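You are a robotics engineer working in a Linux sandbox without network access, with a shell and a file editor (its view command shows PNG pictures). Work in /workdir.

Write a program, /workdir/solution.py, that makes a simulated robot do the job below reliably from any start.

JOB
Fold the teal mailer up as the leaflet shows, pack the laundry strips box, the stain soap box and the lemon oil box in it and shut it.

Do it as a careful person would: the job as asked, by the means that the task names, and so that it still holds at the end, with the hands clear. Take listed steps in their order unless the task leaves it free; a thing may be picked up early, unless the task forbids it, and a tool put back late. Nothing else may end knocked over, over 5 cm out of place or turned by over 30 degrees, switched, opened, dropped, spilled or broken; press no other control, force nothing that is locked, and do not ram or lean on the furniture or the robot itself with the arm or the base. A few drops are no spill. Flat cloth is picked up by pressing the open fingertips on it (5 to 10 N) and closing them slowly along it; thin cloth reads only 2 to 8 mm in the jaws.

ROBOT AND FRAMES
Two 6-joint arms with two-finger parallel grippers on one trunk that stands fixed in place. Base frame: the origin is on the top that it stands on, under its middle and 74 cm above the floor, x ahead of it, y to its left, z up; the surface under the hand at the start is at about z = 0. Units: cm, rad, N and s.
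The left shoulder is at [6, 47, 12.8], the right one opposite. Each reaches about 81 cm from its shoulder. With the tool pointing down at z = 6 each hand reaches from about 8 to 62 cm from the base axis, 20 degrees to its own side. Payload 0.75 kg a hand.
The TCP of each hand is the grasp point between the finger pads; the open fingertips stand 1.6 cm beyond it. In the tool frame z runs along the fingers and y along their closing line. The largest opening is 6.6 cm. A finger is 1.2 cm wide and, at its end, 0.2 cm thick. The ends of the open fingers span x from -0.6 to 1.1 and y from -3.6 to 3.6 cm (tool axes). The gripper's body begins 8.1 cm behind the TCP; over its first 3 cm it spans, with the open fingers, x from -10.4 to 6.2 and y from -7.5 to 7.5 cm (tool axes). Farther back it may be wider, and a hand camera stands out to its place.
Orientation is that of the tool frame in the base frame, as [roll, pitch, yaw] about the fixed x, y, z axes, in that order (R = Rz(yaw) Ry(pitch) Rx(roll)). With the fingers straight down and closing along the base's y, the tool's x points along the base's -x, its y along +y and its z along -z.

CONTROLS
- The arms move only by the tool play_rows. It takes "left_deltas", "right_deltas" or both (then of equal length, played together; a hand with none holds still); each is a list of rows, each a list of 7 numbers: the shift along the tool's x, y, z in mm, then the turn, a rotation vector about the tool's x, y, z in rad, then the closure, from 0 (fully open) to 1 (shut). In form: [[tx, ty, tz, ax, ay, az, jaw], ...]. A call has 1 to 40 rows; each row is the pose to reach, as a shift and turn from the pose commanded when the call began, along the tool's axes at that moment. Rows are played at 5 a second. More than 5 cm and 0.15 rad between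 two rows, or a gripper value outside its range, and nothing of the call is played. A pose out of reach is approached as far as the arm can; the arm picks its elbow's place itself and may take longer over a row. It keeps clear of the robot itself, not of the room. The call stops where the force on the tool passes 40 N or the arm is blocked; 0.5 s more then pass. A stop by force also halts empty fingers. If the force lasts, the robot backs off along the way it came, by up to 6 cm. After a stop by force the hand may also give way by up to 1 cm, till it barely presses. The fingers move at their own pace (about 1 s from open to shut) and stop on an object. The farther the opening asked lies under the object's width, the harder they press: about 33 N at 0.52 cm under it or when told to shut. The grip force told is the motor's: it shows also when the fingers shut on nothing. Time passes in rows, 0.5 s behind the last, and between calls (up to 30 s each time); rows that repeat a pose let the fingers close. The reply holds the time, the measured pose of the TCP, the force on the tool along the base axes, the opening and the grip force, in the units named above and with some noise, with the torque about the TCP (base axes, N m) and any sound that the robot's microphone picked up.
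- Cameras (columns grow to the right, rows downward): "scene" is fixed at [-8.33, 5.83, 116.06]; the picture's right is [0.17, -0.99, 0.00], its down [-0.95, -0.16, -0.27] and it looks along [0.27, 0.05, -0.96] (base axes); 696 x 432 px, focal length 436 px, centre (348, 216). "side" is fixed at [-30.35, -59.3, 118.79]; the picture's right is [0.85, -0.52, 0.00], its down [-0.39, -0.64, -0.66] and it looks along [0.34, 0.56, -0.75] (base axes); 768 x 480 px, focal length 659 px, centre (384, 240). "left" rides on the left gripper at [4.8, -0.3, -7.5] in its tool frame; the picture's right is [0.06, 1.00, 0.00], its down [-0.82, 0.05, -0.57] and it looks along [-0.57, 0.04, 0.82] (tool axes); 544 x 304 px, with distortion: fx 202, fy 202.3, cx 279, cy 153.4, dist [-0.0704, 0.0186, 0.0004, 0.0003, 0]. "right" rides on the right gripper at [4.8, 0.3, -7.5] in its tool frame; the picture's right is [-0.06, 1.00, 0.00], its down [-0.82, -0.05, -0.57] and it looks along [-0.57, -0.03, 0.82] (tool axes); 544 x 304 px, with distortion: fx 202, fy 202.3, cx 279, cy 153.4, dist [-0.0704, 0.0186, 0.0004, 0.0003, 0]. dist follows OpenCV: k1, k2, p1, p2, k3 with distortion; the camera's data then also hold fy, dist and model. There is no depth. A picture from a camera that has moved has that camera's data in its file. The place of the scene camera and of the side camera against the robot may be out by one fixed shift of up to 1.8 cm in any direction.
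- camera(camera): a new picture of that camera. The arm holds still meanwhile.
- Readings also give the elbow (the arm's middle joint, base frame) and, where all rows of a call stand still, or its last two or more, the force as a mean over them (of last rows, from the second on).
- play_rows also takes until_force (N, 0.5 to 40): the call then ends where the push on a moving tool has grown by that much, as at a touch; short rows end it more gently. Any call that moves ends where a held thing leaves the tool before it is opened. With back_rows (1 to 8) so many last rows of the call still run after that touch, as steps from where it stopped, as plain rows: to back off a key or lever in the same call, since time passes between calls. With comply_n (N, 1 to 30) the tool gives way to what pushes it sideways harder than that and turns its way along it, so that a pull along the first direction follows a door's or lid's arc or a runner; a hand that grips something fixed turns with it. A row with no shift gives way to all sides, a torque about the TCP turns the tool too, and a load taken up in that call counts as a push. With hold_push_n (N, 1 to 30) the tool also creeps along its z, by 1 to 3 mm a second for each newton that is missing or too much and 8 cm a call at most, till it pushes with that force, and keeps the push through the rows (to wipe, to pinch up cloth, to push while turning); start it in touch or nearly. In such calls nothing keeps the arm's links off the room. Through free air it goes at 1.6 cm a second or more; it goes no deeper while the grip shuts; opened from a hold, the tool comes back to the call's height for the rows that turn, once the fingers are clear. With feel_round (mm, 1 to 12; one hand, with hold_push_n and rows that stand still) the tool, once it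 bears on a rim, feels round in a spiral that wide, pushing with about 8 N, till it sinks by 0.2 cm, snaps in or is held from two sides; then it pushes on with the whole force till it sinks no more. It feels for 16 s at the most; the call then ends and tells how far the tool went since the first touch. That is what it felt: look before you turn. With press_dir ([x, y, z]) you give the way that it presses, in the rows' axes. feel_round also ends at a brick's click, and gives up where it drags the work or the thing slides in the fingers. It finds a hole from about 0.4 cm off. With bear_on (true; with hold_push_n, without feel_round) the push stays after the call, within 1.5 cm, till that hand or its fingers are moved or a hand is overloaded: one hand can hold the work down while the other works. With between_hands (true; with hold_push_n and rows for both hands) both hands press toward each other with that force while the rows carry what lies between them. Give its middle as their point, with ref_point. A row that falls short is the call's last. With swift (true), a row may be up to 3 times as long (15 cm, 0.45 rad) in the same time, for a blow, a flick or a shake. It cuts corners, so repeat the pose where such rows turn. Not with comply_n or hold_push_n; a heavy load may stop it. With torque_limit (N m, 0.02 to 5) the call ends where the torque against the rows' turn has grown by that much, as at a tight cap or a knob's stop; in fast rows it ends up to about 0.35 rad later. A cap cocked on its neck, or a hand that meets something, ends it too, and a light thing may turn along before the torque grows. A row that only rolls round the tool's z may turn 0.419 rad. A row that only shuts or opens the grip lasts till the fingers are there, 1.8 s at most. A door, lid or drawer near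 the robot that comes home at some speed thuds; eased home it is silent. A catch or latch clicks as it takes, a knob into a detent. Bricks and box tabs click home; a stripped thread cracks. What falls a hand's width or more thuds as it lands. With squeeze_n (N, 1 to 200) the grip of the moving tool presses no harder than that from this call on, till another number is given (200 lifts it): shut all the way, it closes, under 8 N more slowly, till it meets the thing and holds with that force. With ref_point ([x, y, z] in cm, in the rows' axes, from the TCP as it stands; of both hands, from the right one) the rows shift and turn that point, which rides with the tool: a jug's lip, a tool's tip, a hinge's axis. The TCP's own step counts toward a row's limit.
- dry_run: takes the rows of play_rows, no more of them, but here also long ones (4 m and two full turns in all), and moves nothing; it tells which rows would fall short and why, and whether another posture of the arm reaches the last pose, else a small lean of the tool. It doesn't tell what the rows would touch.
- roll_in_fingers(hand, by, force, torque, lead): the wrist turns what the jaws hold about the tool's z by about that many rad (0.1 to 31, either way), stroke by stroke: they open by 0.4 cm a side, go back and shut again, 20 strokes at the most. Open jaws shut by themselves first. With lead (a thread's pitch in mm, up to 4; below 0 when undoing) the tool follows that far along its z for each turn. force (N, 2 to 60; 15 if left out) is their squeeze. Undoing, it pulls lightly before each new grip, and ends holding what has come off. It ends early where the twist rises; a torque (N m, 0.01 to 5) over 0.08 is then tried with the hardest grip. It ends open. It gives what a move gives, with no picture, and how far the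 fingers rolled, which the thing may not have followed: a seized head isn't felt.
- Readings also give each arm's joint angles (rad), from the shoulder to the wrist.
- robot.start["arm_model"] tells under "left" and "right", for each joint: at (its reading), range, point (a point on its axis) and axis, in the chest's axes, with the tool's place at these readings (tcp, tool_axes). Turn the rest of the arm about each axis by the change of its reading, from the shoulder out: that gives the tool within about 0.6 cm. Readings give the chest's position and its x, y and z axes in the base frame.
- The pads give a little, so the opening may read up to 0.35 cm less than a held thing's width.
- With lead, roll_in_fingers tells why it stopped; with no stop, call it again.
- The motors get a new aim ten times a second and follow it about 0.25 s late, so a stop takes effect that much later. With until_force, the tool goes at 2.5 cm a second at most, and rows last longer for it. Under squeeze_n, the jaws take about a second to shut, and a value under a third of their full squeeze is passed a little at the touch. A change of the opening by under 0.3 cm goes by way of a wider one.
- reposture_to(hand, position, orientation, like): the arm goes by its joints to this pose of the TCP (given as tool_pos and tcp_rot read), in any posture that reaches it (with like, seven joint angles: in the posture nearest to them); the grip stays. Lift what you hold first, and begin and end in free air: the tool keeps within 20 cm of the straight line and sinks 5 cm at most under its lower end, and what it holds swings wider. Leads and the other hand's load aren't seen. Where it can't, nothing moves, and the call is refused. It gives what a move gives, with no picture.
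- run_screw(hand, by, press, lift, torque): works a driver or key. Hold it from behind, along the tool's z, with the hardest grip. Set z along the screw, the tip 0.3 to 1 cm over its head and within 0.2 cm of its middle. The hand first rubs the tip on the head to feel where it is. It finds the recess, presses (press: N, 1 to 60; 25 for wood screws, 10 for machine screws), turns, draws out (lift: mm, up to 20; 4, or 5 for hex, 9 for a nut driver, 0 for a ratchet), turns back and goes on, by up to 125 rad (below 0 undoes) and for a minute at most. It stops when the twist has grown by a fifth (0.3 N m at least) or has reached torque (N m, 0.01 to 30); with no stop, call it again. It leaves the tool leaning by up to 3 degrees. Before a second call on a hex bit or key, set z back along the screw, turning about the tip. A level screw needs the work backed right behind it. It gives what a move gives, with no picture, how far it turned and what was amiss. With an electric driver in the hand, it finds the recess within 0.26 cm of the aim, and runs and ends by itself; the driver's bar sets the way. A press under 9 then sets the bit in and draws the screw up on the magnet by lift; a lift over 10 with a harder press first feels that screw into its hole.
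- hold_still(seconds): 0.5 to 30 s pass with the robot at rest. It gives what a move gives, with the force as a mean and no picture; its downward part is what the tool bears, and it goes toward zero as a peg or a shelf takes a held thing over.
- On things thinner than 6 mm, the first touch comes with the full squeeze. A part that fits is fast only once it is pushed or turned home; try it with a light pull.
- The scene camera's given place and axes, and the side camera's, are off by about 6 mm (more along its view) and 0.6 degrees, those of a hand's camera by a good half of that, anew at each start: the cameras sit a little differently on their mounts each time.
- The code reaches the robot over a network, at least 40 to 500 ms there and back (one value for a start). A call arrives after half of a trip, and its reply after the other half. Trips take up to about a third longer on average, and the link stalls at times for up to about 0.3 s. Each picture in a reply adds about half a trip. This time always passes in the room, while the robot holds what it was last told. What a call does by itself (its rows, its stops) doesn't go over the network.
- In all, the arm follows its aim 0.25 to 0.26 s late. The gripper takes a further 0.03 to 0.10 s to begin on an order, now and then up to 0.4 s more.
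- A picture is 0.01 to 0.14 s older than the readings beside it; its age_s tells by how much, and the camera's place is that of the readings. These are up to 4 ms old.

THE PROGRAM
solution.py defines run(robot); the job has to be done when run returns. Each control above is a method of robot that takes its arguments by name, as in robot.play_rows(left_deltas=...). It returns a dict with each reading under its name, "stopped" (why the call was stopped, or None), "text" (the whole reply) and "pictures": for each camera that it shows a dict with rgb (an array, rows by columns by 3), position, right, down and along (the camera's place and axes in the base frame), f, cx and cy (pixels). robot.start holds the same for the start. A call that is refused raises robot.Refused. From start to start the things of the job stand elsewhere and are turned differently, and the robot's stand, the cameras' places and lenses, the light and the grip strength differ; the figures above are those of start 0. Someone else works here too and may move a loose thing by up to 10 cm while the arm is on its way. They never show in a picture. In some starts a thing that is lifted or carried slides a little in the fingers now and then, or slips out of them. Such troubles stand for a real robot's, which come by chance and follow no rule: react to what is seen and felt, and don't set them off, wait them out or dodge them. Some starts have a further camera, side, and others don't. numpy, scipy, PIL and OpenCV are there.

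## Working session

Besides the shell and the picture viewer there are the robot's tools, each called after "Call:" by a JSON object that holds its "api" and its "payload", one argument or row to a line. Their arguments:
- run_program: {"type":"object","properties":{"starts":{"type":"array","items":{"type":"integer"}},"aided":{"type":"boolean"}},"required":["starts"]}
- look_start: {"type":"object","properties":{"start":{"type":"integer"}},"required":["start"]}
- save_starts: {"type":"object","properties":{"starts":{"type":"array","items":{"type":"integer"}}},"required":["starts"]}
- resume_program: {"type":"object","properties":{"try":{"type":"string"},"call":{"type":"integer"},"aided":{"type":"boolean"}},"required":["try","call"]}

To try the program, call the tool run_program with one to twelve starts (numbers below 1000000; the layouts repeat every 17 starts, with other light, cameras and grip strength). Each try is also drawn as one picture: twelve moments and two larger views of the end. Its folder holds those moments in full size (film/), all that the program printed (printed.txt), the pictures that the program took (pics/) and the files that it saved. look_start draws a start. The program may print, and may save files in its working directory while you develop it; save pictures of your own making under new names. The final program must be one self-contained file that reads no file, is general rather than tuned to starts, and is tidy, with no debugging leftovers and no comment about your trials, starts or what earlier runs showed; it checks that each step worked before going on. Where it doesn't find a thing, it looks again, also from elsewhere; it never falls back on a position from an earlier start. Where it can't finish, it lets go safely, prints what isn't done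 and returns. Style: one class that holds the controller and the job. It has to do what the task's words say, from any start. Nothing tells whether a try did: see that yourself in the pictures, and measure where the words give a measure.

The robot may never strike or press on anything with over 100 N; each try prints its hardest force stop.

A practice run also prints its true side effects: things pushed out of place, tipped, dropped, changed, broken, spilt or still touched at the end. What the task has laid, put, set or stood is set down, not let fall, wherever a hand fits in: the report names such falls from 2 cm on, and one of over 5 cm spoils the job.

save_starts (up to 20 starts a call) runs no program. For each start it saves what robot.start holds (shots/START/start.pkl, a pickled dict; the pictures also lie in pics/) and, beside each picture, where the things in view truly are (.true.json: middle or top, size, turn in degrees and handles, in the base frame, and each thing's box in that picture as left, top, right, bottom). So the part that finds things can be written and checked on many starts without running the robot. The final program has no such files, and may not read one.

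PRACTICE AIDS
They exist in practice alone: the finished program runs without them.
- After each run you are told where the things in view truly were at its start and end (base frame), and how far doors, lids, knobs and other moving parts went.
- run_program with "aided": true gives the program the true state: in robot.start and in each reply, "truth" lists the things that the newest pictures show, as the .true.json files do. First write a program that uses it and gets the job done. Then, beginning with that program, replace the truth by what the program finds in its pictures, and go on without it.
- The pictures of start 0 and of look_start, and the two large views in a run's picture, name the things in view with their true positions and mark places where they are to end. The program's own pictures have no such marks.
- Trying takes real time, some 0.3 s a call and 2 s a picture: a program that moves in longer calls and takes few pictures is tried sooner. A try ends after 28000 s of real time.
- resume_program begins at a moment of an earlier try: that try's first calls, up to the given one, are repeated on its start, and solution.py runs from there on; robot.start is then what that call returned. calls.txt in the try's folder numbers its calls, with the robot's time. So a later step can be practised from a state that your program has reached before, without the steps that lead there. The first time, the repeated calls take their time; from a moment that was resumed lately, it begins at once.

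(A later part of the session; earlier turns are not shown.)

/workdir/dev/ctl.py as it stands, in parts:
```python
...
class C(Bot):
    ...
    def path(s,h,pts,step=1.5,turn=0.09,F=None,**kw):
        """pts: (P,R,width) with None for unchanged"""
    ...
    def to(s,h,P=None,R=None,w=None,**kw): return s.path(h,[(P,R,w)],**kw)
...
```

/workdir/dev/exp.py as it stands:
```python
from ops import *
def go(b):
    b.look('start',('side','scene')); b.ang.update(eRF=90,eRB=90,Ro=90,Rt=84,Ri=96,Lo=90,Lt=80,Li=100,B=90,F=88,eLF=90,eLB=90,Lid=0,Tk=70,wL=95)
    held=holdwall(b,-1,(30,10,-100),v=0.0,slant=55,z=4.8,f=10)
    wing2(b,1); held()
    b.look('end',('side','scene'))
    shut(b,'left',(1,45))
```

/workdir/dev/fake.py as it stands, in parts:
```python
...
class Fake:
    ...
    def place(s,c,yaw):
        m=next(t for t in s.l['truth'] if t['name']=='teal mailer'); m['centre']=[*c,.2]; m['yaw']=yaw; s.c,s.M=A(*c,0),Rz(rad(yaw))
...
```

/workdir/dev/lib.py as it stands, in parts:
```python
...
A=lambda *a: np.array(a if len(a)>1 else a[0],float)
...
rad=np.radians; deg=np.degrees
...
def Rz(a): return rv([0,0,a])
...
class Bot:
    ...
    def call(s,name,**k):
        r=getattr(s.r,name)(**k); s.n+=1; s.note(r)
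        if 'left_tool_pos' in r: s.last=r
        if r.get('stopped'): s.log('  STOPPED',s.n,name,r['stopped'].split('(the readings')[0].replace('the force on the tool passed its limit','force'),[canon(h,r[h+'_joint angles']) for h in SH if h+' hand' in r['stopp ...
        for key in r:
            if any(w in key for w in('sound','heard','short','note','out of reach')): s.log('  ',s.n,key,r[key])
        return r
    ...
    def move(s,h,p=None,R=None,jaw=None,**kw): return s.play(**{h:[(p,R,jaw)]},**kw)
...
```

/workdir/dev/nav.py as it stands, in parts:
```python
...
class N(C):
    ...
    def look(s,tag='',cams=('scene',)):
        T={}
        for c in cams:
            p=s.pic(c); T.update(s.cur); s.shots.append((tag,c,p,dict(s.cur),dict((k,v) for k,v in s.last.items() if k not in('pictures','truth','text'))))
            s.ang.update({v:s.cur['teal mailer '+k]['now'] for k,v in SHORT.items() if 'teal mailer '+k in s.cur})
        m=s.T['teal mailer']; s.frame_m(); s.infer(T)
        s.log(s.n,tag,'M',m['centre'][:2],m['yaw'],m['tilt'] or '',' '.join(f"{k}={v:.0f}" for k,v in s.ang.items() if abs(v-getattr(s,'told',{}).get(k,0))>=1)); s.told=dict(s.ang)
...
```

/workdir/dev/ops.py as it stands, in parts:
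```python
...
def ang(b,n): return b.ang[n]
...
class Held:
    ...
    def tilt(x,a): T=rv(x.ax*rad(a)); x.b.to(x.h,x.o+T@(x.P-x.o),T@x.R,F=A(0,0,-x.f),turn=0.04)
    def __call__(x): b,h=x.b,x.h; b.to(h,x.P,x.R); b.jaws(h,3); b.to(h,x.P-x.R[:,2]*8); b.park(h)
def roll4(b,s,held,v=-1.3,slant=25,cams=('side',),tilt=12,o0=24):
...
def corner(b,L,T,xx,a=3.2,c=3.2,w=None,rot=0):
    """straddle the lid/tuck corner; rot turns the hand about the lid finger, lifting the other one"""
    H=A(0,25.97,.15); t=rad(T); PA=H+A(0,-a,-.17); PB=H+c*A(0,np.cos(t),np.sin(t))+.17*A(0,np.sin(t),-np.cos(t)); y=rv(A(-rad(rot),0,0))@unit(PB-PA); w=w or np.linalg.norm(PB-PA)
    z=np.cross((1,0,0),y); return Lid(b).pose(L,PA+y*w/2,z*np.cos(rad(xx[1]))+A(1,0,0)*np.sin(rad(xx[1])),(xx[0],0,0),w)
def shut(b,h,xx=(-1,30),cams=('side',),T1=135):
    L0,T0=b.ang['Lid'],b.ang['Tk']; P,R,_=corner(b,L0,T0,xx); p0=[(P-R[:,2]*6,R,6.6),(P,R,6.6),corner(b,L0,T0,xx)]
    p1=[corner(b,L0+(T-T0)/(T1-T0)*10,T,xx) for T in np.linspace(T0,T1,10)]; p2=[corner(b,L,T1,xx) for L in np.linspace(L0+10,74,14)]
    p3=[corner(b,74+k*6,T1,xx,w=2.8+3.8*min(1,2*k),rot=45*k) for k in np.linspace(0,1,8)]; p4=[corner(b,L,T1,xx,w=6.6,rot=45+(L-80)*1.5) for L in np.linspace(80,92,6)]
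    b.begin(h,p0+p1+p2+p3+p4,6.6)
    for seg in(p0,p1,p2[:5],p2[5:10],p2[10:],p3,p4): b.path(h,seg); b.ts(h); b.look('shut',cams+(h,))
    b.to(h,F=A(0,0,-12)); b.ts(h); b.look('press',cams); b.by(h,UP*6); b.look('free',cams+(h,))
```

```bash
cd /workdir; cat > dev/plan.py <<'E'
from ops import *
def ikv(h,P,R):
    """P tip (...,3), R (...,3,3) -> q (...,6), nan when out of reach"""
    w=P-(L3+1.6)*R[...,2]-SH[h]; psi=np.arctan2(w[...,1],w[...,0]); r=np.hypot(w[...,0],w[...,1]); c=(r*r+w[...,2]**2-L1*L1-L2*L2)/(2*L1*L2)
    e=np.arccos(np.clip(c,-1,1)); a=np.arctan2(r,w[...,2])-np.arctan2(L2*np.sin(e),L1+L2*c); t=a+e
    cp,sp,ct,st=np.cos(psi),np.sin(psi),np.cos(t),np.sin(t); F=np.stack([np.stack([cp*ct,sp*ct,-st],-1),np.stack([-sp,cp,0*t],-1),np.stack([cp*st,sp*st,ct],-1)],-2); Q=F@R
    return np.stack([psi,a-E0,np.where(c>1,1-c,e)+E0,np.arctan2(Q[...,1,2],Q[...,0,2]),np.arccos(np.clip(Q[...,2,2],-1,1)),np.arctan2(Q[...,2,1],-Q[...,2,0])],-1),r
def marg(h,P,R):
    q,r=ikv(h,P,R); best=-9
    for flip in(0,1):
        Q=q.copy()
        if flip: Q[...,3]+=np.pi; Q[...,5]+=np.pi; Q[...,4]*=-1
        Q=np.unwrap((Q+np.pi)%(2*np.pi)-np.pi,axis=-2)
        m=np.minimum(np.minimum(Q-A(-3,-1.75,.55,-2.98,-1.78,-2.98),QHI-Q).min((-1,-2)),np.minimum(np.abs(Q[...,4]).min(-1)-.25,(r.min(-1)-17)/30)); best=np.maximum(best,m)
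    return best
def scan(hp,xs=range(20,42,3),ys=range(0,30,3),yaws=range(-135,-44,15)):
    """hp: list of (hand, poses in mailer frame)"""
    G=A([(x,y,a) for a in yaws for y in ys for x in xs]); M=Rot.from_euler('z',G[:,2:],degrees=True).as_matrix(); out=9
    for h,poses in hp:
        P=A([p[0] for p in poses]); R=A([p[1] for p in poses]); out=np.minimum(out,marg(h,np.einsum('gij,nj->gni',M,P)+np.c_[G[:,:2],0*G[:,0]][:,None],M[:,None]@R))
    return G,out
class Local:
    c=np.zeros(3); M=np.eye(3); ang=dict(B=90,Lid=0,Tk=70)
    def W(s,*p): return A(*p)
def top(G,m,n=4): return (m>0.1).sum(),[(*G[i].astype(int).tolist(),round(float(m[i]),2)) for i in np.argsort(-m)[:n]]
E
cat > tmp/s1.py <<'E'
import sys; sys.path.insert(0,'/workdir/dev')
from plan import *
b=Local()
for h,sls in(('left',(0,20,35,50)),('right',(0,-20,-35,-50))):
  for sl in sls:
    for k in(1,-1):
        xx=(k,sl); L0,T0,T1=0,70,135; P,R,_=corner(b,L0,T0,xx); p0=[(P-R[:,2]*6,R,6.6),(P,R,6.6)]
        p1=[corner(b,L0+(T-T0)/(T1-T0)*10,T,xx) for T in np.linspace(T0,T1,10)]; p2=[corner(b,L,T1,xx) for L in np.linspace(L0+10,74,14)]
        p3=[corner(b,74+k*6,T1,xx,w=2.8+3.8*min(1,2*k),rot=45*k) for k in np.linspace(0,1,8)]; p4=[corner(b,L,T1,xx,w=6.6,rot=45+(L-80)*1.5) for L in np.linspace(80,92,6)]
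        print(h,xx,top(*scan([(h,p0+p1+p2+p3+p4)])))
E
python tmp/s1.py
```

```text
left (1, 0) (np.int64(0), [(20, 27, -135, -0.39), (29, 0, -60, -0.41), (41, 9, -45, -0.42), (41, 12, -45, -0.42)])
left (-1, 0) (np.int64(71), [(20, 15, -45, 0.37), (26, 12, -45, 0.37), (23, 15, -45, 0.37), (20, 18, -45, 0.35)])
left (1, 20) (np.int64(0), [(23, 24, -120, -0.3), (20, 24, -135, -0.33), (26, 27, -120, -0.36), (20, 24, -120, -0.36)])
left (-1, 20) (np.int64(191), [(29, 9, -45, 0.63), (20, 3, -60, 0.62), (23, 3, -60, 0.62), (35, 9, -45, 0.62)])
left (1, 35) (np.int64(0), [(29, 18, -105, -0.06), (35, 27, -90, -0.1), (20, 15, -120, -0.11), (38, 24, -90, -0.11)])
left (-1, 35) (np.int64(120), [(35, 0, -45, 0.45), (38, 0, -45, 0.44), (41, 0, -45, 0.44), (32, 0, -45, 0.42)])
left (1, 50) (np.int64(24), [(20, 3, -120, 0.22), (41, 15, -90, 0.21), (29, 9, -105, 0.19), (32, 9, -105, 0.19)])
left (-1, 50) (np.int64(0), [(41, 0, -45, 0.1), (41, 3, -45, 0.07), (38, 0, -45, 0.07), (38, 3, -45, 0.04)])
right (1, 0) (np.int64(2), [(23, 0, -120, 0.24), (20, 0, -120, 0.22), (26, 0, -120, 0.07), (23, 3, -120, -0.37)])
right (-1, 0) (np.int64(0), [(26, 3, -120, -0.38), (29, 0, -120, -0.41), (20, 0, -105, -0.43), (20, 3, -105, -0.51)])
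right (1, -20) (np.int64(36), [(26, 0, -120, 0.54), (29, 0, -120, 0.54), (23, 0, -120, 0.54), (20, 0, -120, 0.53)])
right (-1, -20) (np.int64(0), [(38, 3, -120, -0.4), (35, 9, -120, -0.45), (23, 12, -105, -0.47), (32, 9, -120, -0.48)])
right (1, -35) (np.int64(95), [(35, 0, -135, 0.45), (23, 6, -120, 0.44), (38, 0, -135, 0.44), (41, 0, -135, 0.44)])
right (-1, -35) (np.int64(0), [(20, 21, -105, -0.42), (38, 15, -120, -0.43), (41, 12, -120, -0.44), (26, 18, -105, -0.44)])
right (1, -50) (np.int64(36), [(32, 15, -120, 0.23), (29, 15, -120, 0.23), (35, 15, -120, 0.22), (20, 21, -105, 0.22)])
right (-1, -50) (np.int64(1), [(20, 0, -60, 0.13), (29, 0, -75, 0.06), (26, 0, -75, -0.07), (26, 3, -75, -0.13)])
```

```bash
cd /workdir; python - <<'E'
s=open('dev/ops.py').read()
s=s.replace("    def __call__(x): b,h=x.b,x.h;","""    def move(x,c,yaw):
        b=x.b; T=Rz(rad(yaw))@b.M.T; x.P,x.R=A(*c,0)+T@(x.P-b.c),T@x.R; b.to(x.h,x.P,x.R); type(b.r).__name__=='Fake' and b.r.place(c,yaw)
    def __call__(x): b,h=x.b,x.h;""")
open('dev/ops.py','w').write(s)
E
sed -i "s/shut(b,'left'.*/shut(b,'left',(-1,20))/; s/wing2(b,1); held()/wing2(b,1); held.move((29,8),-62); held()/" dev/exp.py; python dev/fake.py
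```

```text
 calls 67
```

Call:
{"api": "resume_program", "payload": {
  "try": "047_start2",
  "call": 437,
  "aided": true
}}

```text
start 2: the program ran to its end; ended at 594 s after 68 calls; force stops 0; side effects: sample box lid is still touched; picture: runs/048_start2/film.png
truly, at the start (base frame, cm): teal mailer middle [10.8, 20.3, 0.2], turned -111.0 degrees; laundry strips box middle [27.7, -22.1, 1.7], turned -76.0 degrees; teal mailer inside top [11.2, 20.2, 0.3], turned -111.0 degrees; stain soap box middle [18.9, -24.3, 1.8], turned -76.0 degrees; lemon oil box middle [10.7, -26.4, 1.8], turned -76.0 degrees; teal mailer tuck flap middle [38.0, 9.8, 0.2], turned to -0.0 degrees (shut 90.0, open 0.0); teal mailer lid middle [29.2, 13.2, 0.2], turned to -0.0 degrees (shut 90.0, open 0.0); teal mailer right lid wing middle [25.0, 2.1, 0.2], turned to 0.0 degrees (shut 90.0, open 0.0); teal mailer left lid wing middle [33.6, 24.2, 0.2], turned to 0.0 degrees (shut 90.0, open 0.0); teal mailer back wall middle [20.1, 16.7, 0.2], turned to -0.0 degrees (shut 90.0, open 0.0); small black board middle [19.2, -24.3, 0.5], turned -76.0 degrees; teal mailer right back ear middle [15.3, 4.8, 0.2], turned to 0.0 degrees (shut 90.0, open 0.0); teal mailer left back ear middle [24.6, 28.8, 0.2], turned to 0.0 degrees (shut 90.0, open 0.0); teal mailer right outer wall middle [5.8, 7.4, 0.2], turned to 0.0 degrees (shut 90.0, open 0.0); teal mailer left outer wall middle [15.9, 33.3, 0.2], turned to 0.0 degrees (shut 90.0, open 0.0); teal mailer right wall top middle [4.4, 3.8, 0.2], turned to 0.0 degrees (shut 90.0, open 0.0)
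truly, at the end (base frame, cm): teal mailer middle [30.2, 7.8, 0.2], turned -63.0 degrees; laundry strips box middle [27.7, -22.2, 1.7], turned -76.0 degrees; teal mailer inside top [30.6, 8.0, 0.3], turned -63.0 degrees; stain soap box middle [18.9, -24.4, 1.8], turned -76.0 degrees; lemon oil box middle [10.7, -26.5, 1.8], turned -76.0 degrees; teal mailer tuck flap middle [23.9, 4.6, 13.1], turned to 54.3 degrees (shut 90.0, open 0.0); teal mailer lid middle [31.2, 8.3, 10.7], turned to 54.9 degrees (shut 90.0, open 0.0); teal mailer front wall middle [24.6, 4.9, 3.7], turned to 91.1 degrees (shut 90.0, open 0.0); teal mailer left lid wing middle [25.8, 15.6, 8.6], turned to 95.0 degrees (shut 90.0, open 0.0); teal mailer right lid wing middle [33.9, -0.4, 8.6], turned to 95.7 degrees (shut 90.0, open 0.0); teal mailer left wall top middle [25.7, 16.7, 7.3], turned to 82.7 degrees (shut 90.0, open 0.0); teal mailer right wall top middle [34.8, -1.2, 7.3], turned to 82.1 degrees (shut 90.0, open 0.0); teal mailer left outer wall middle [25.6, 17.0, 3.7], turned to 89.7 degrees (shut 90.0, open 0.0); teal mailer right inner wall middle [34.6, -0.8, 3.8], turned to 97.3 degrees (shut 90.0, open 0.0); teal mailer right outer wall middle [34.9, -1.5, 3.7], turned to 89.7 degrees (shut 90.0, open 0.0); teal mailer back wall middle [35.9, 10.6, 3.7], turned to 91.1 degrees (shut 90.0, open 0.0)
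truly, parts that move: teal mailer tuck flap turns from 90 (shut) to 0 (open) degrees: -0 at the start, -0 to 114.8 on the way, 54.3 at the end; teal mailer lid turns from 90 (shut) to 0 (open) degrees: -0 at the start, -2.4 to 86.8 on the way, 54.9 at the end; teal mailer right lid wing turns from 90 (shut) to 0 (open) degrees: 0 at the start, 0 to 172 on the way, 95.7 at the end; teal mailer left lid wing turns from 90 (shut) to 0 (open) degrees: 0 at the start, 0 to 172 on the way, 95 at the end; teal mailer back wall turns from 90 (shut) to 0 (open) degrees: -0 at the start, -0 to 91.1 on the way, 91.1 at the end; teal mailer right back ear turns from 90 (shut) to 0 (open) degrees: 0 at the start, 0 to 89.8 on the way, 89.6 at the end; teal mailer left back ear turns from 90 (shut) to 0 (open) degrees: 0 at the start, 0 to 90 on the way, 90 at the end; teal mailer right outer wall turns from 90 (shut) to 0 (open) degrees: 0 at the start, 0 to 90.3 on the way, 89.7 at the end
```

```bash
cd /workdir; python dev/view.py -n 6 -w 250 -s 50 -k side -c "[30,9,12]"
```

```text
/workdir/runs/048_start2
2 start M [35.1, 17.0] -91.0  Li=99 Lt=81 Lo=90 F=85 B=90 Lid=-1 Tk=68 eLF=90 wL=95
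9 moved M [31.3, 10.4] -106.0 1 F=91 eRF=90 eRB=90 Ro=89 Rt=82 Ri=97 eLB=90
10 holdwall l uvz [-9.81 -1.11  6.12] err [-0.61  1.08  1.32] r [ 2.3 -2.4  3.1] F [-8.  0. 30.] w 1.03
13  r uvz [12.41  6.01 13.21] err [0.3  1.1  0.07] r [ 0.3  0.2 -1.2] F [-1.  5. -1.] w 2.71
15 wing M [31.2, 10.3] -106.0  Lid=8 wR=18
16  r uvz [ 9.85  4.7  13.21] err [0.13 0.39 0.05] r [ 0.1  0.2 -0.3] F [ 6. -1.  2.] w 5.12
18 wing M [31.2, 10.2] -106.0  Lid=4 wR=80
19  r uvz [ 6.28  5.13 13.19] err [ 0.06  0.08 -0.1 ] r [ 0.1 -0.2  0.1] F [ 6. -2.  0.] w 3.56
21 wing M [31.2, 10.2] -106.0  Lid=-0 wR=132
22  r uvz [ 4.85  6.59 13.15] err [ 0.07 -0.04 -0.1 ] r [ 0.6 -0.2  0.2] F [10. -3.  2.] w 0.7
24 wing M [31.3, 10.3] -105.0  Lid=-2 wR=172
0.7
26 shut M [31.4, 10.3] -105.0  
30 free M [31.3, 10.2] -105.0  wR=96
40 end M [29.1, 7.1] -68.0  Li=97 Lt=83 Tk=66
43  l uvz [-0.01  5.22 18.94] err [-0.01 -0.1   0.07] r [-0.2 -0.2  0.1] F [ 2.  1. -1.] w 5.5
45 shut M [29.0, 7.0] -68.0  Lid=1 Tk=68
46  l uvz [ 0.22  3.31 18.14] err [ 0.28 -0.65  1.37] r [-0.4 -1.9 -0. ] F [ 1. -1. 10.] w 2.87
48 shut M [29.2, 6.9] -67.0  Lid=12 Tk=115
49  l uvz [ 0.13  0.02 16.52] err [ 0.34 -0.69  1.22] r [-0.3 -1.7 -0.6] F [ 2. -2.  8.] w 2.85
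51 shut M [29.4, 7.0] -68.0  Lid=32
  STOPPED 52 play_rows stopped in row 5 (left hand): the held thing left the tool; the commanded pose is now the measured one [array([-1.24,  0.13,  1.77,  0.43,  0.9 , -0.17])]
52  l uvz [-0.13 -1.49 13.39] err [0. 0. 0.] r [0. 0. 0.] F [ 0. -0. -0.] w 2.79
54 shut M [31.7, 8.3] -68.0  B=91 Lid=56 Tk=94
55  l uvz [ 0.62 -6.25 10.57] err [ 0.48 -0.08  1.66] r [-0.5 -2.  -0.1] F [ 1. -1.  2.] w 2.72
57 shut M [31.8, 8.1] -67.0  Lid=71 Tk=83
58  l uvz [ 0.48 -8.62 10.14] err [0.72 0.16 1.81] r [-0.4 -2.3  0.1] F [-1. -1. -0.] w 6.58
60 shut M [31.6, 7.8] -67.0  Lid=75 Tk=69
61  l uvz [ 0.2  -8.8   8.37] err [ 0.64 -0.09  1.62] r [-0.6 -2.1 -0.1] F [-1. -0.  5.] w 6.58
63 shut M [31.5, 7.9] -67.0  Lid=85 Tk=66
64  l uvz [ 0.23 -8.78  7.98] err [ 0.54 -0.12  1.23] r [-0.3 -1.8 -1.1] F [ 4. -1. 12.] w 6.58
65 press M [31.5, 7.9] -67.0  Lid=87 Tk=50
68 free M [30.2, 7.8] -63.0  Lid=55 Tk=54
```

View /workdir/tmp/v.png

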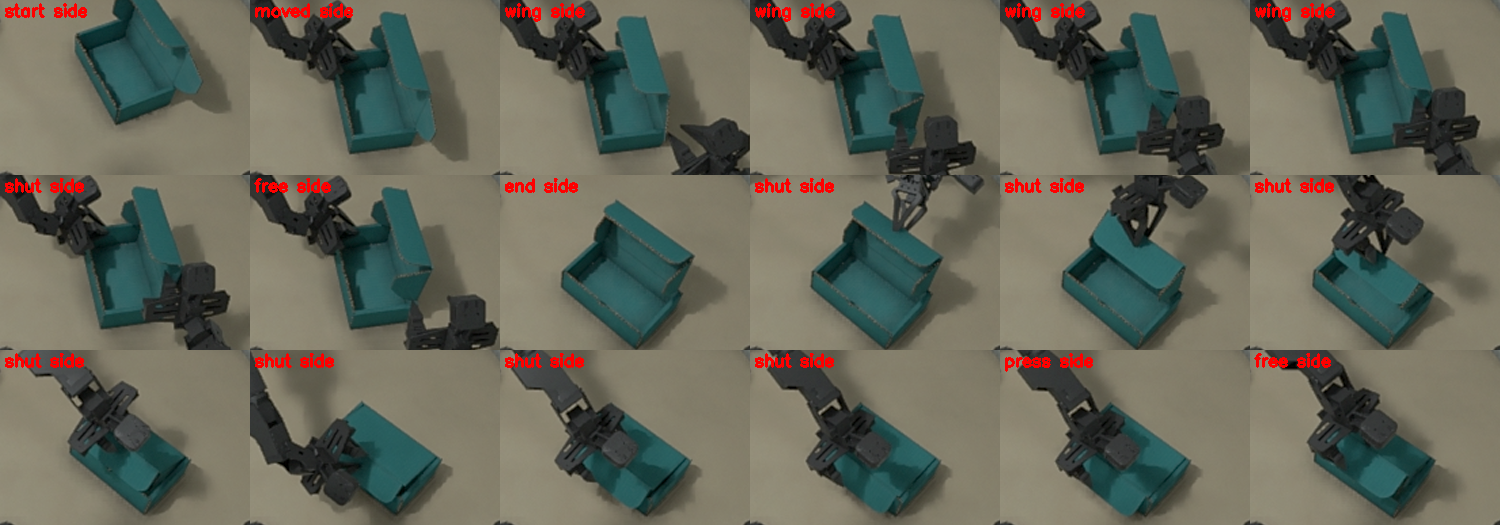

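```bash
cd /workdir; python - <<'E'
s=open('dev/ops.py').read()
s=s.replace("T1=135):","T1=114):").replace("w=2.8+3.8*min(1,2*k),rot=45*k","w=3.8+2.8*min(1,2*k),rot=40*k").replace("rot=45+(L-80)*1.5","rot=40+(L-80)*1.0")
s=s.replace("for seg in(p0,p1,p2[:5],p2[5:10],p2[10:],p3,p4)","for seg in(p0,p1,p2[:5],p2[5:10],p2[10:12],p2[12:],p3,p4)").replace("b.by(h,UP*6); b.look('free',cams+(h,))","b.by(h,UP*10); b.call('hold_still',seconds=5); b.look('free',cams+(h,))")
open('dev/ops.py','w').write(s)
E
cat > dev/exp.py <<'E'
from ops import *
def go(b):
    b.look('start',('side','scene')); b.ang.update(B=90)
    shut(b,'left',(-1,20))
E
```

```text
(no output)
```

Call:
{"api": "resume_program", "payload": {
  "try": "048_start2",
  "call": 477,
  "aided": true
}}

```text
start 2: the program ran to its end; ended at 600 s after 34 calls; force stops 0; side effects: none; picture: runs/049_start2/film.png
truly, at the start (base frame, cm): teal mailer middle [10.8, 20.3, 0.2], turned -111.0 degrees; laundry strips box middle [27.7, -22.1, 1.7], turned -76.0 degrees; teal mailer inside top [11.2, 20.2, 0.3], turned -111.0 degrees; stain soap box middle [18.9, -24.3, 1.8], turned -76.0 degrees; lemon oil box middle [10.7, -26.4, 1.8], turned -76.0 degrees; teal mailer tuck flap middle [38.0, 9.8, 0.2], turned to -0.0 degrees (shut 90.0, open 0.0); teal mailer lid middle [29.2, 13.2, 0.2], turned to -0.0 degrees (shut 90.0, open 0.0); teal mailer right lid wing middle [25.0, 2.1, 0.2], turned to 0.0 degrees (shut 90.0, open 0.0); teal mailer left lid wing middle [33.6, 24.2, 0.2], turned to 0.0 degrees (shut 90.0, open 0.0); teal mailer back wall middle [20.1, 16.7, 0.2], turned to -0.0 degrees (shut 90.0, open 0.0); small black board middle [19.2, -24.3, 0.5], turned -76.0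 degrees; teal mailer right back ear middle [15.3, 4.8, 0.2], turned to 0.0 degrees (shut 90.0, open 0.0); teal mailer left back ear middle [24.6, 28.8, 0.2], turned to 0.0 degrees (shut 90.0, open 0.0); teal mailer right outer wall middle [5.8, 7.4, 0.2], turned to 0.0 degrees (shut 90.0, open 0.0); teal mailer left outer wall middle [15.9, 33.3, 0.2], turned to 0.0 degrees (shut 90.0, open 0.0); teal mailer right wall top middle [4.4, 3.8, 0.2], turned to 0.0 degrees (shut 90.0, open 0.0)
truly, at the end (base frame, cm): laundry strips box middle [27.7, -22.2, 1.7], turned -76.0 degrees; stain soap box middle [18.9, -24.4, 1.8], turned -76.0 degrees; lemon oil box middle [10.7, -26.5, 1.8], turned -76.0 degrees; teal mailer lid middle [29.5, 7.7, 7.0], turned to 91.1 degrees (shut 90.0, open 0.0); teal mailer front wall middle [23.5, 5.4, 3.7], turned to 89.2 degrees (shut 90.0, open 0.0); teal mailer tuck flap middle [23.8, 5.5, 3.6], turned to 88.6 degrees (shut 90.0, open 0.0); teal mailer left wall top middle [25.9, 17.1, 7.3], turned to 82.9 degrees (shut 90.0, open 0.0); teal mailer right wall top middle [33.1, -1.6, 7.3], turned to 82.0 degrees (shut 90.0, open 0.0); teal mailer right lid wing middle [32.8, -0.6, 4.4], turned to 95.7 degrees (shut 90.0, open 0.0); teal mailer right inner wall middle [33.0, -1.3, 3.8], turned to 97.3 degrees (shut 90.0, open 0.0); teal mailer left outer wall middle [25.8, 17.4, 3.7], turned to 89.7 degrees (shut 90.0, open 0.0); teal mailer right outer wall middle [33.2, -1.9, 3.7], turned to 89.7 degrees (shut 90.0, open 0.0); teal mailer back wall middle [35.4, 10.0, 3.7], turned to 91.1 degrees (shut 90.0, open 0.0); small black board middle [19.2, -24.3, 0.5], turned -76.0 degrees
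truly, parts that move: teal mailer tuck flap turns from 90 (shut) to 0 (open) degrees: -0 at the start, -0 to 112.8 on the way, 88.6 at the end; teal mailer lid turns from 90 (shut) to 0 (open) degrees: -0 at the start, -1.6 to 91.1 on the way, 91.1 at the end; teal mailer right lid wing turns from 90 (shut) to 0 (open) degrees: 0 at the start, 0 to 172 on the way, 95.7 at the end; teal mailer left lid wing turns from 90 (shut) to 0 (open) degrees: 0 at the start, 0 to 95.4 on the way, 95.1 at the end; teal mailer back wall turns from 90 (shut) to 0 (open) degrees: -0 at the start, -0 to 91.1 on the way, 91.1 at the end; teal mailer right back ear turns from 90 (shut) to 0 (open) degrees: 0 at the start, 0 to 89.6 on the way, 89.6 at the end; teal mailer left back ear turns from 90 (shut) to 0 (open) degrees: 0 at the start, 0 to 0 on the way, 0 at the end; teal mailer right outer wall turns from 90 (shut) to 0 (open) degrees: 0 at the start, 0 to 89.7 on the way, 89.7 at the end
```

```bash
cd /workdir; python dev/view.py -n 7 -w 215 -s 40 -c "[30,9,10]"
```

```text
/workdir/runs/049_start2
2 start M [29.1, 7.2] -69.0  Rt=82 Ro=90 Li=97 Lt=83 Lo=90 Tk=66 eRF=90 wR=96 wL=95 B=89 F=92
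5  l uvz [-0.05  5.13 18.92] err [-0.05 -0.06  0.07] r [-0.1 -0.2  0. ] F [ 3.  2. -1.] w 5.5
7 shut M [29.0, 7.1] -69.0  Tk=68 Lid=2 Ri=97 eRB=90
8  l uvz [ 0.05  3.42 17.77] err [ 0.11 -0.05  0.59] r [-0.1 -0.6  0.5] F [4. 2. 4.] w 3.8
10 shut M [29.0, 7.1] -69.0  Tk=112 F=91 Lid=12
11  l uvz [ 0.14  0.1  16.24] err [ 0.19 -0.17  0.69] r [-0.1 -0.9  0.3] F [ 3. -0.  4.] w 3.81
13 shut M [29.0, 7.1] -69.0  Tk=113 B=91 Lid=27
14  l uvz [ 0.12 -2.73 12.18] err [ 0.17 -0.09  0.03] r [ 0.2 -0.6 -0.3] F [ 2. -0.  3.] w 4.09
16 shut M [29.6, 7.4] -69.0  Tk=109 Lid=56
17  l uvz [ 0.05 -3.98 10.61] err [0.04 0.04 0.12] r [ 0.  -0.2 -0.1] F [ 2. -0.  3.] w 3.8
19 shut M [30.0, 7.6] -69.0  Tk=106 Lid=66
20  l uvz [ 0.04 -4.93  8.8 ] err [-0.01 -0.06  0.06] r [ 0.1 -0.  -0.2] F [ 1. -0.  3.] w 3.77
22 shut M [30.1, 7.7] -69.0  Tk=102 Lid=76
23  l uvz [ 0.36 -6.83  9.11] err [0.25 0.26 0.49] r [ 0.4 -1.   0.1] F [-0.  1.  1.] w 6.58
25 shut M [29.8, 7.4] -69.0  Tk=99 Lid=79
26  l uvz [ 0.15 -6.68  7.12] err [0.21 0.19 0.43] r [ 0.4 -0.9  0. ] F [-2. -1. 11.] w 6.58
28 shut M [29.7, 7.4] -69.0  Tk=89 F=89 Lid=91
29  l uvz [ 0.15 -6.61  7.09] err [0.18 0.17 0.4 ] r [ 0.6 -0.8 -0.4] F [-2. -1. 20.] w 6.58
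30 press M [29.7, 7.4] -69.0  
34 free M [29.5, 7.7] -69.0  
```

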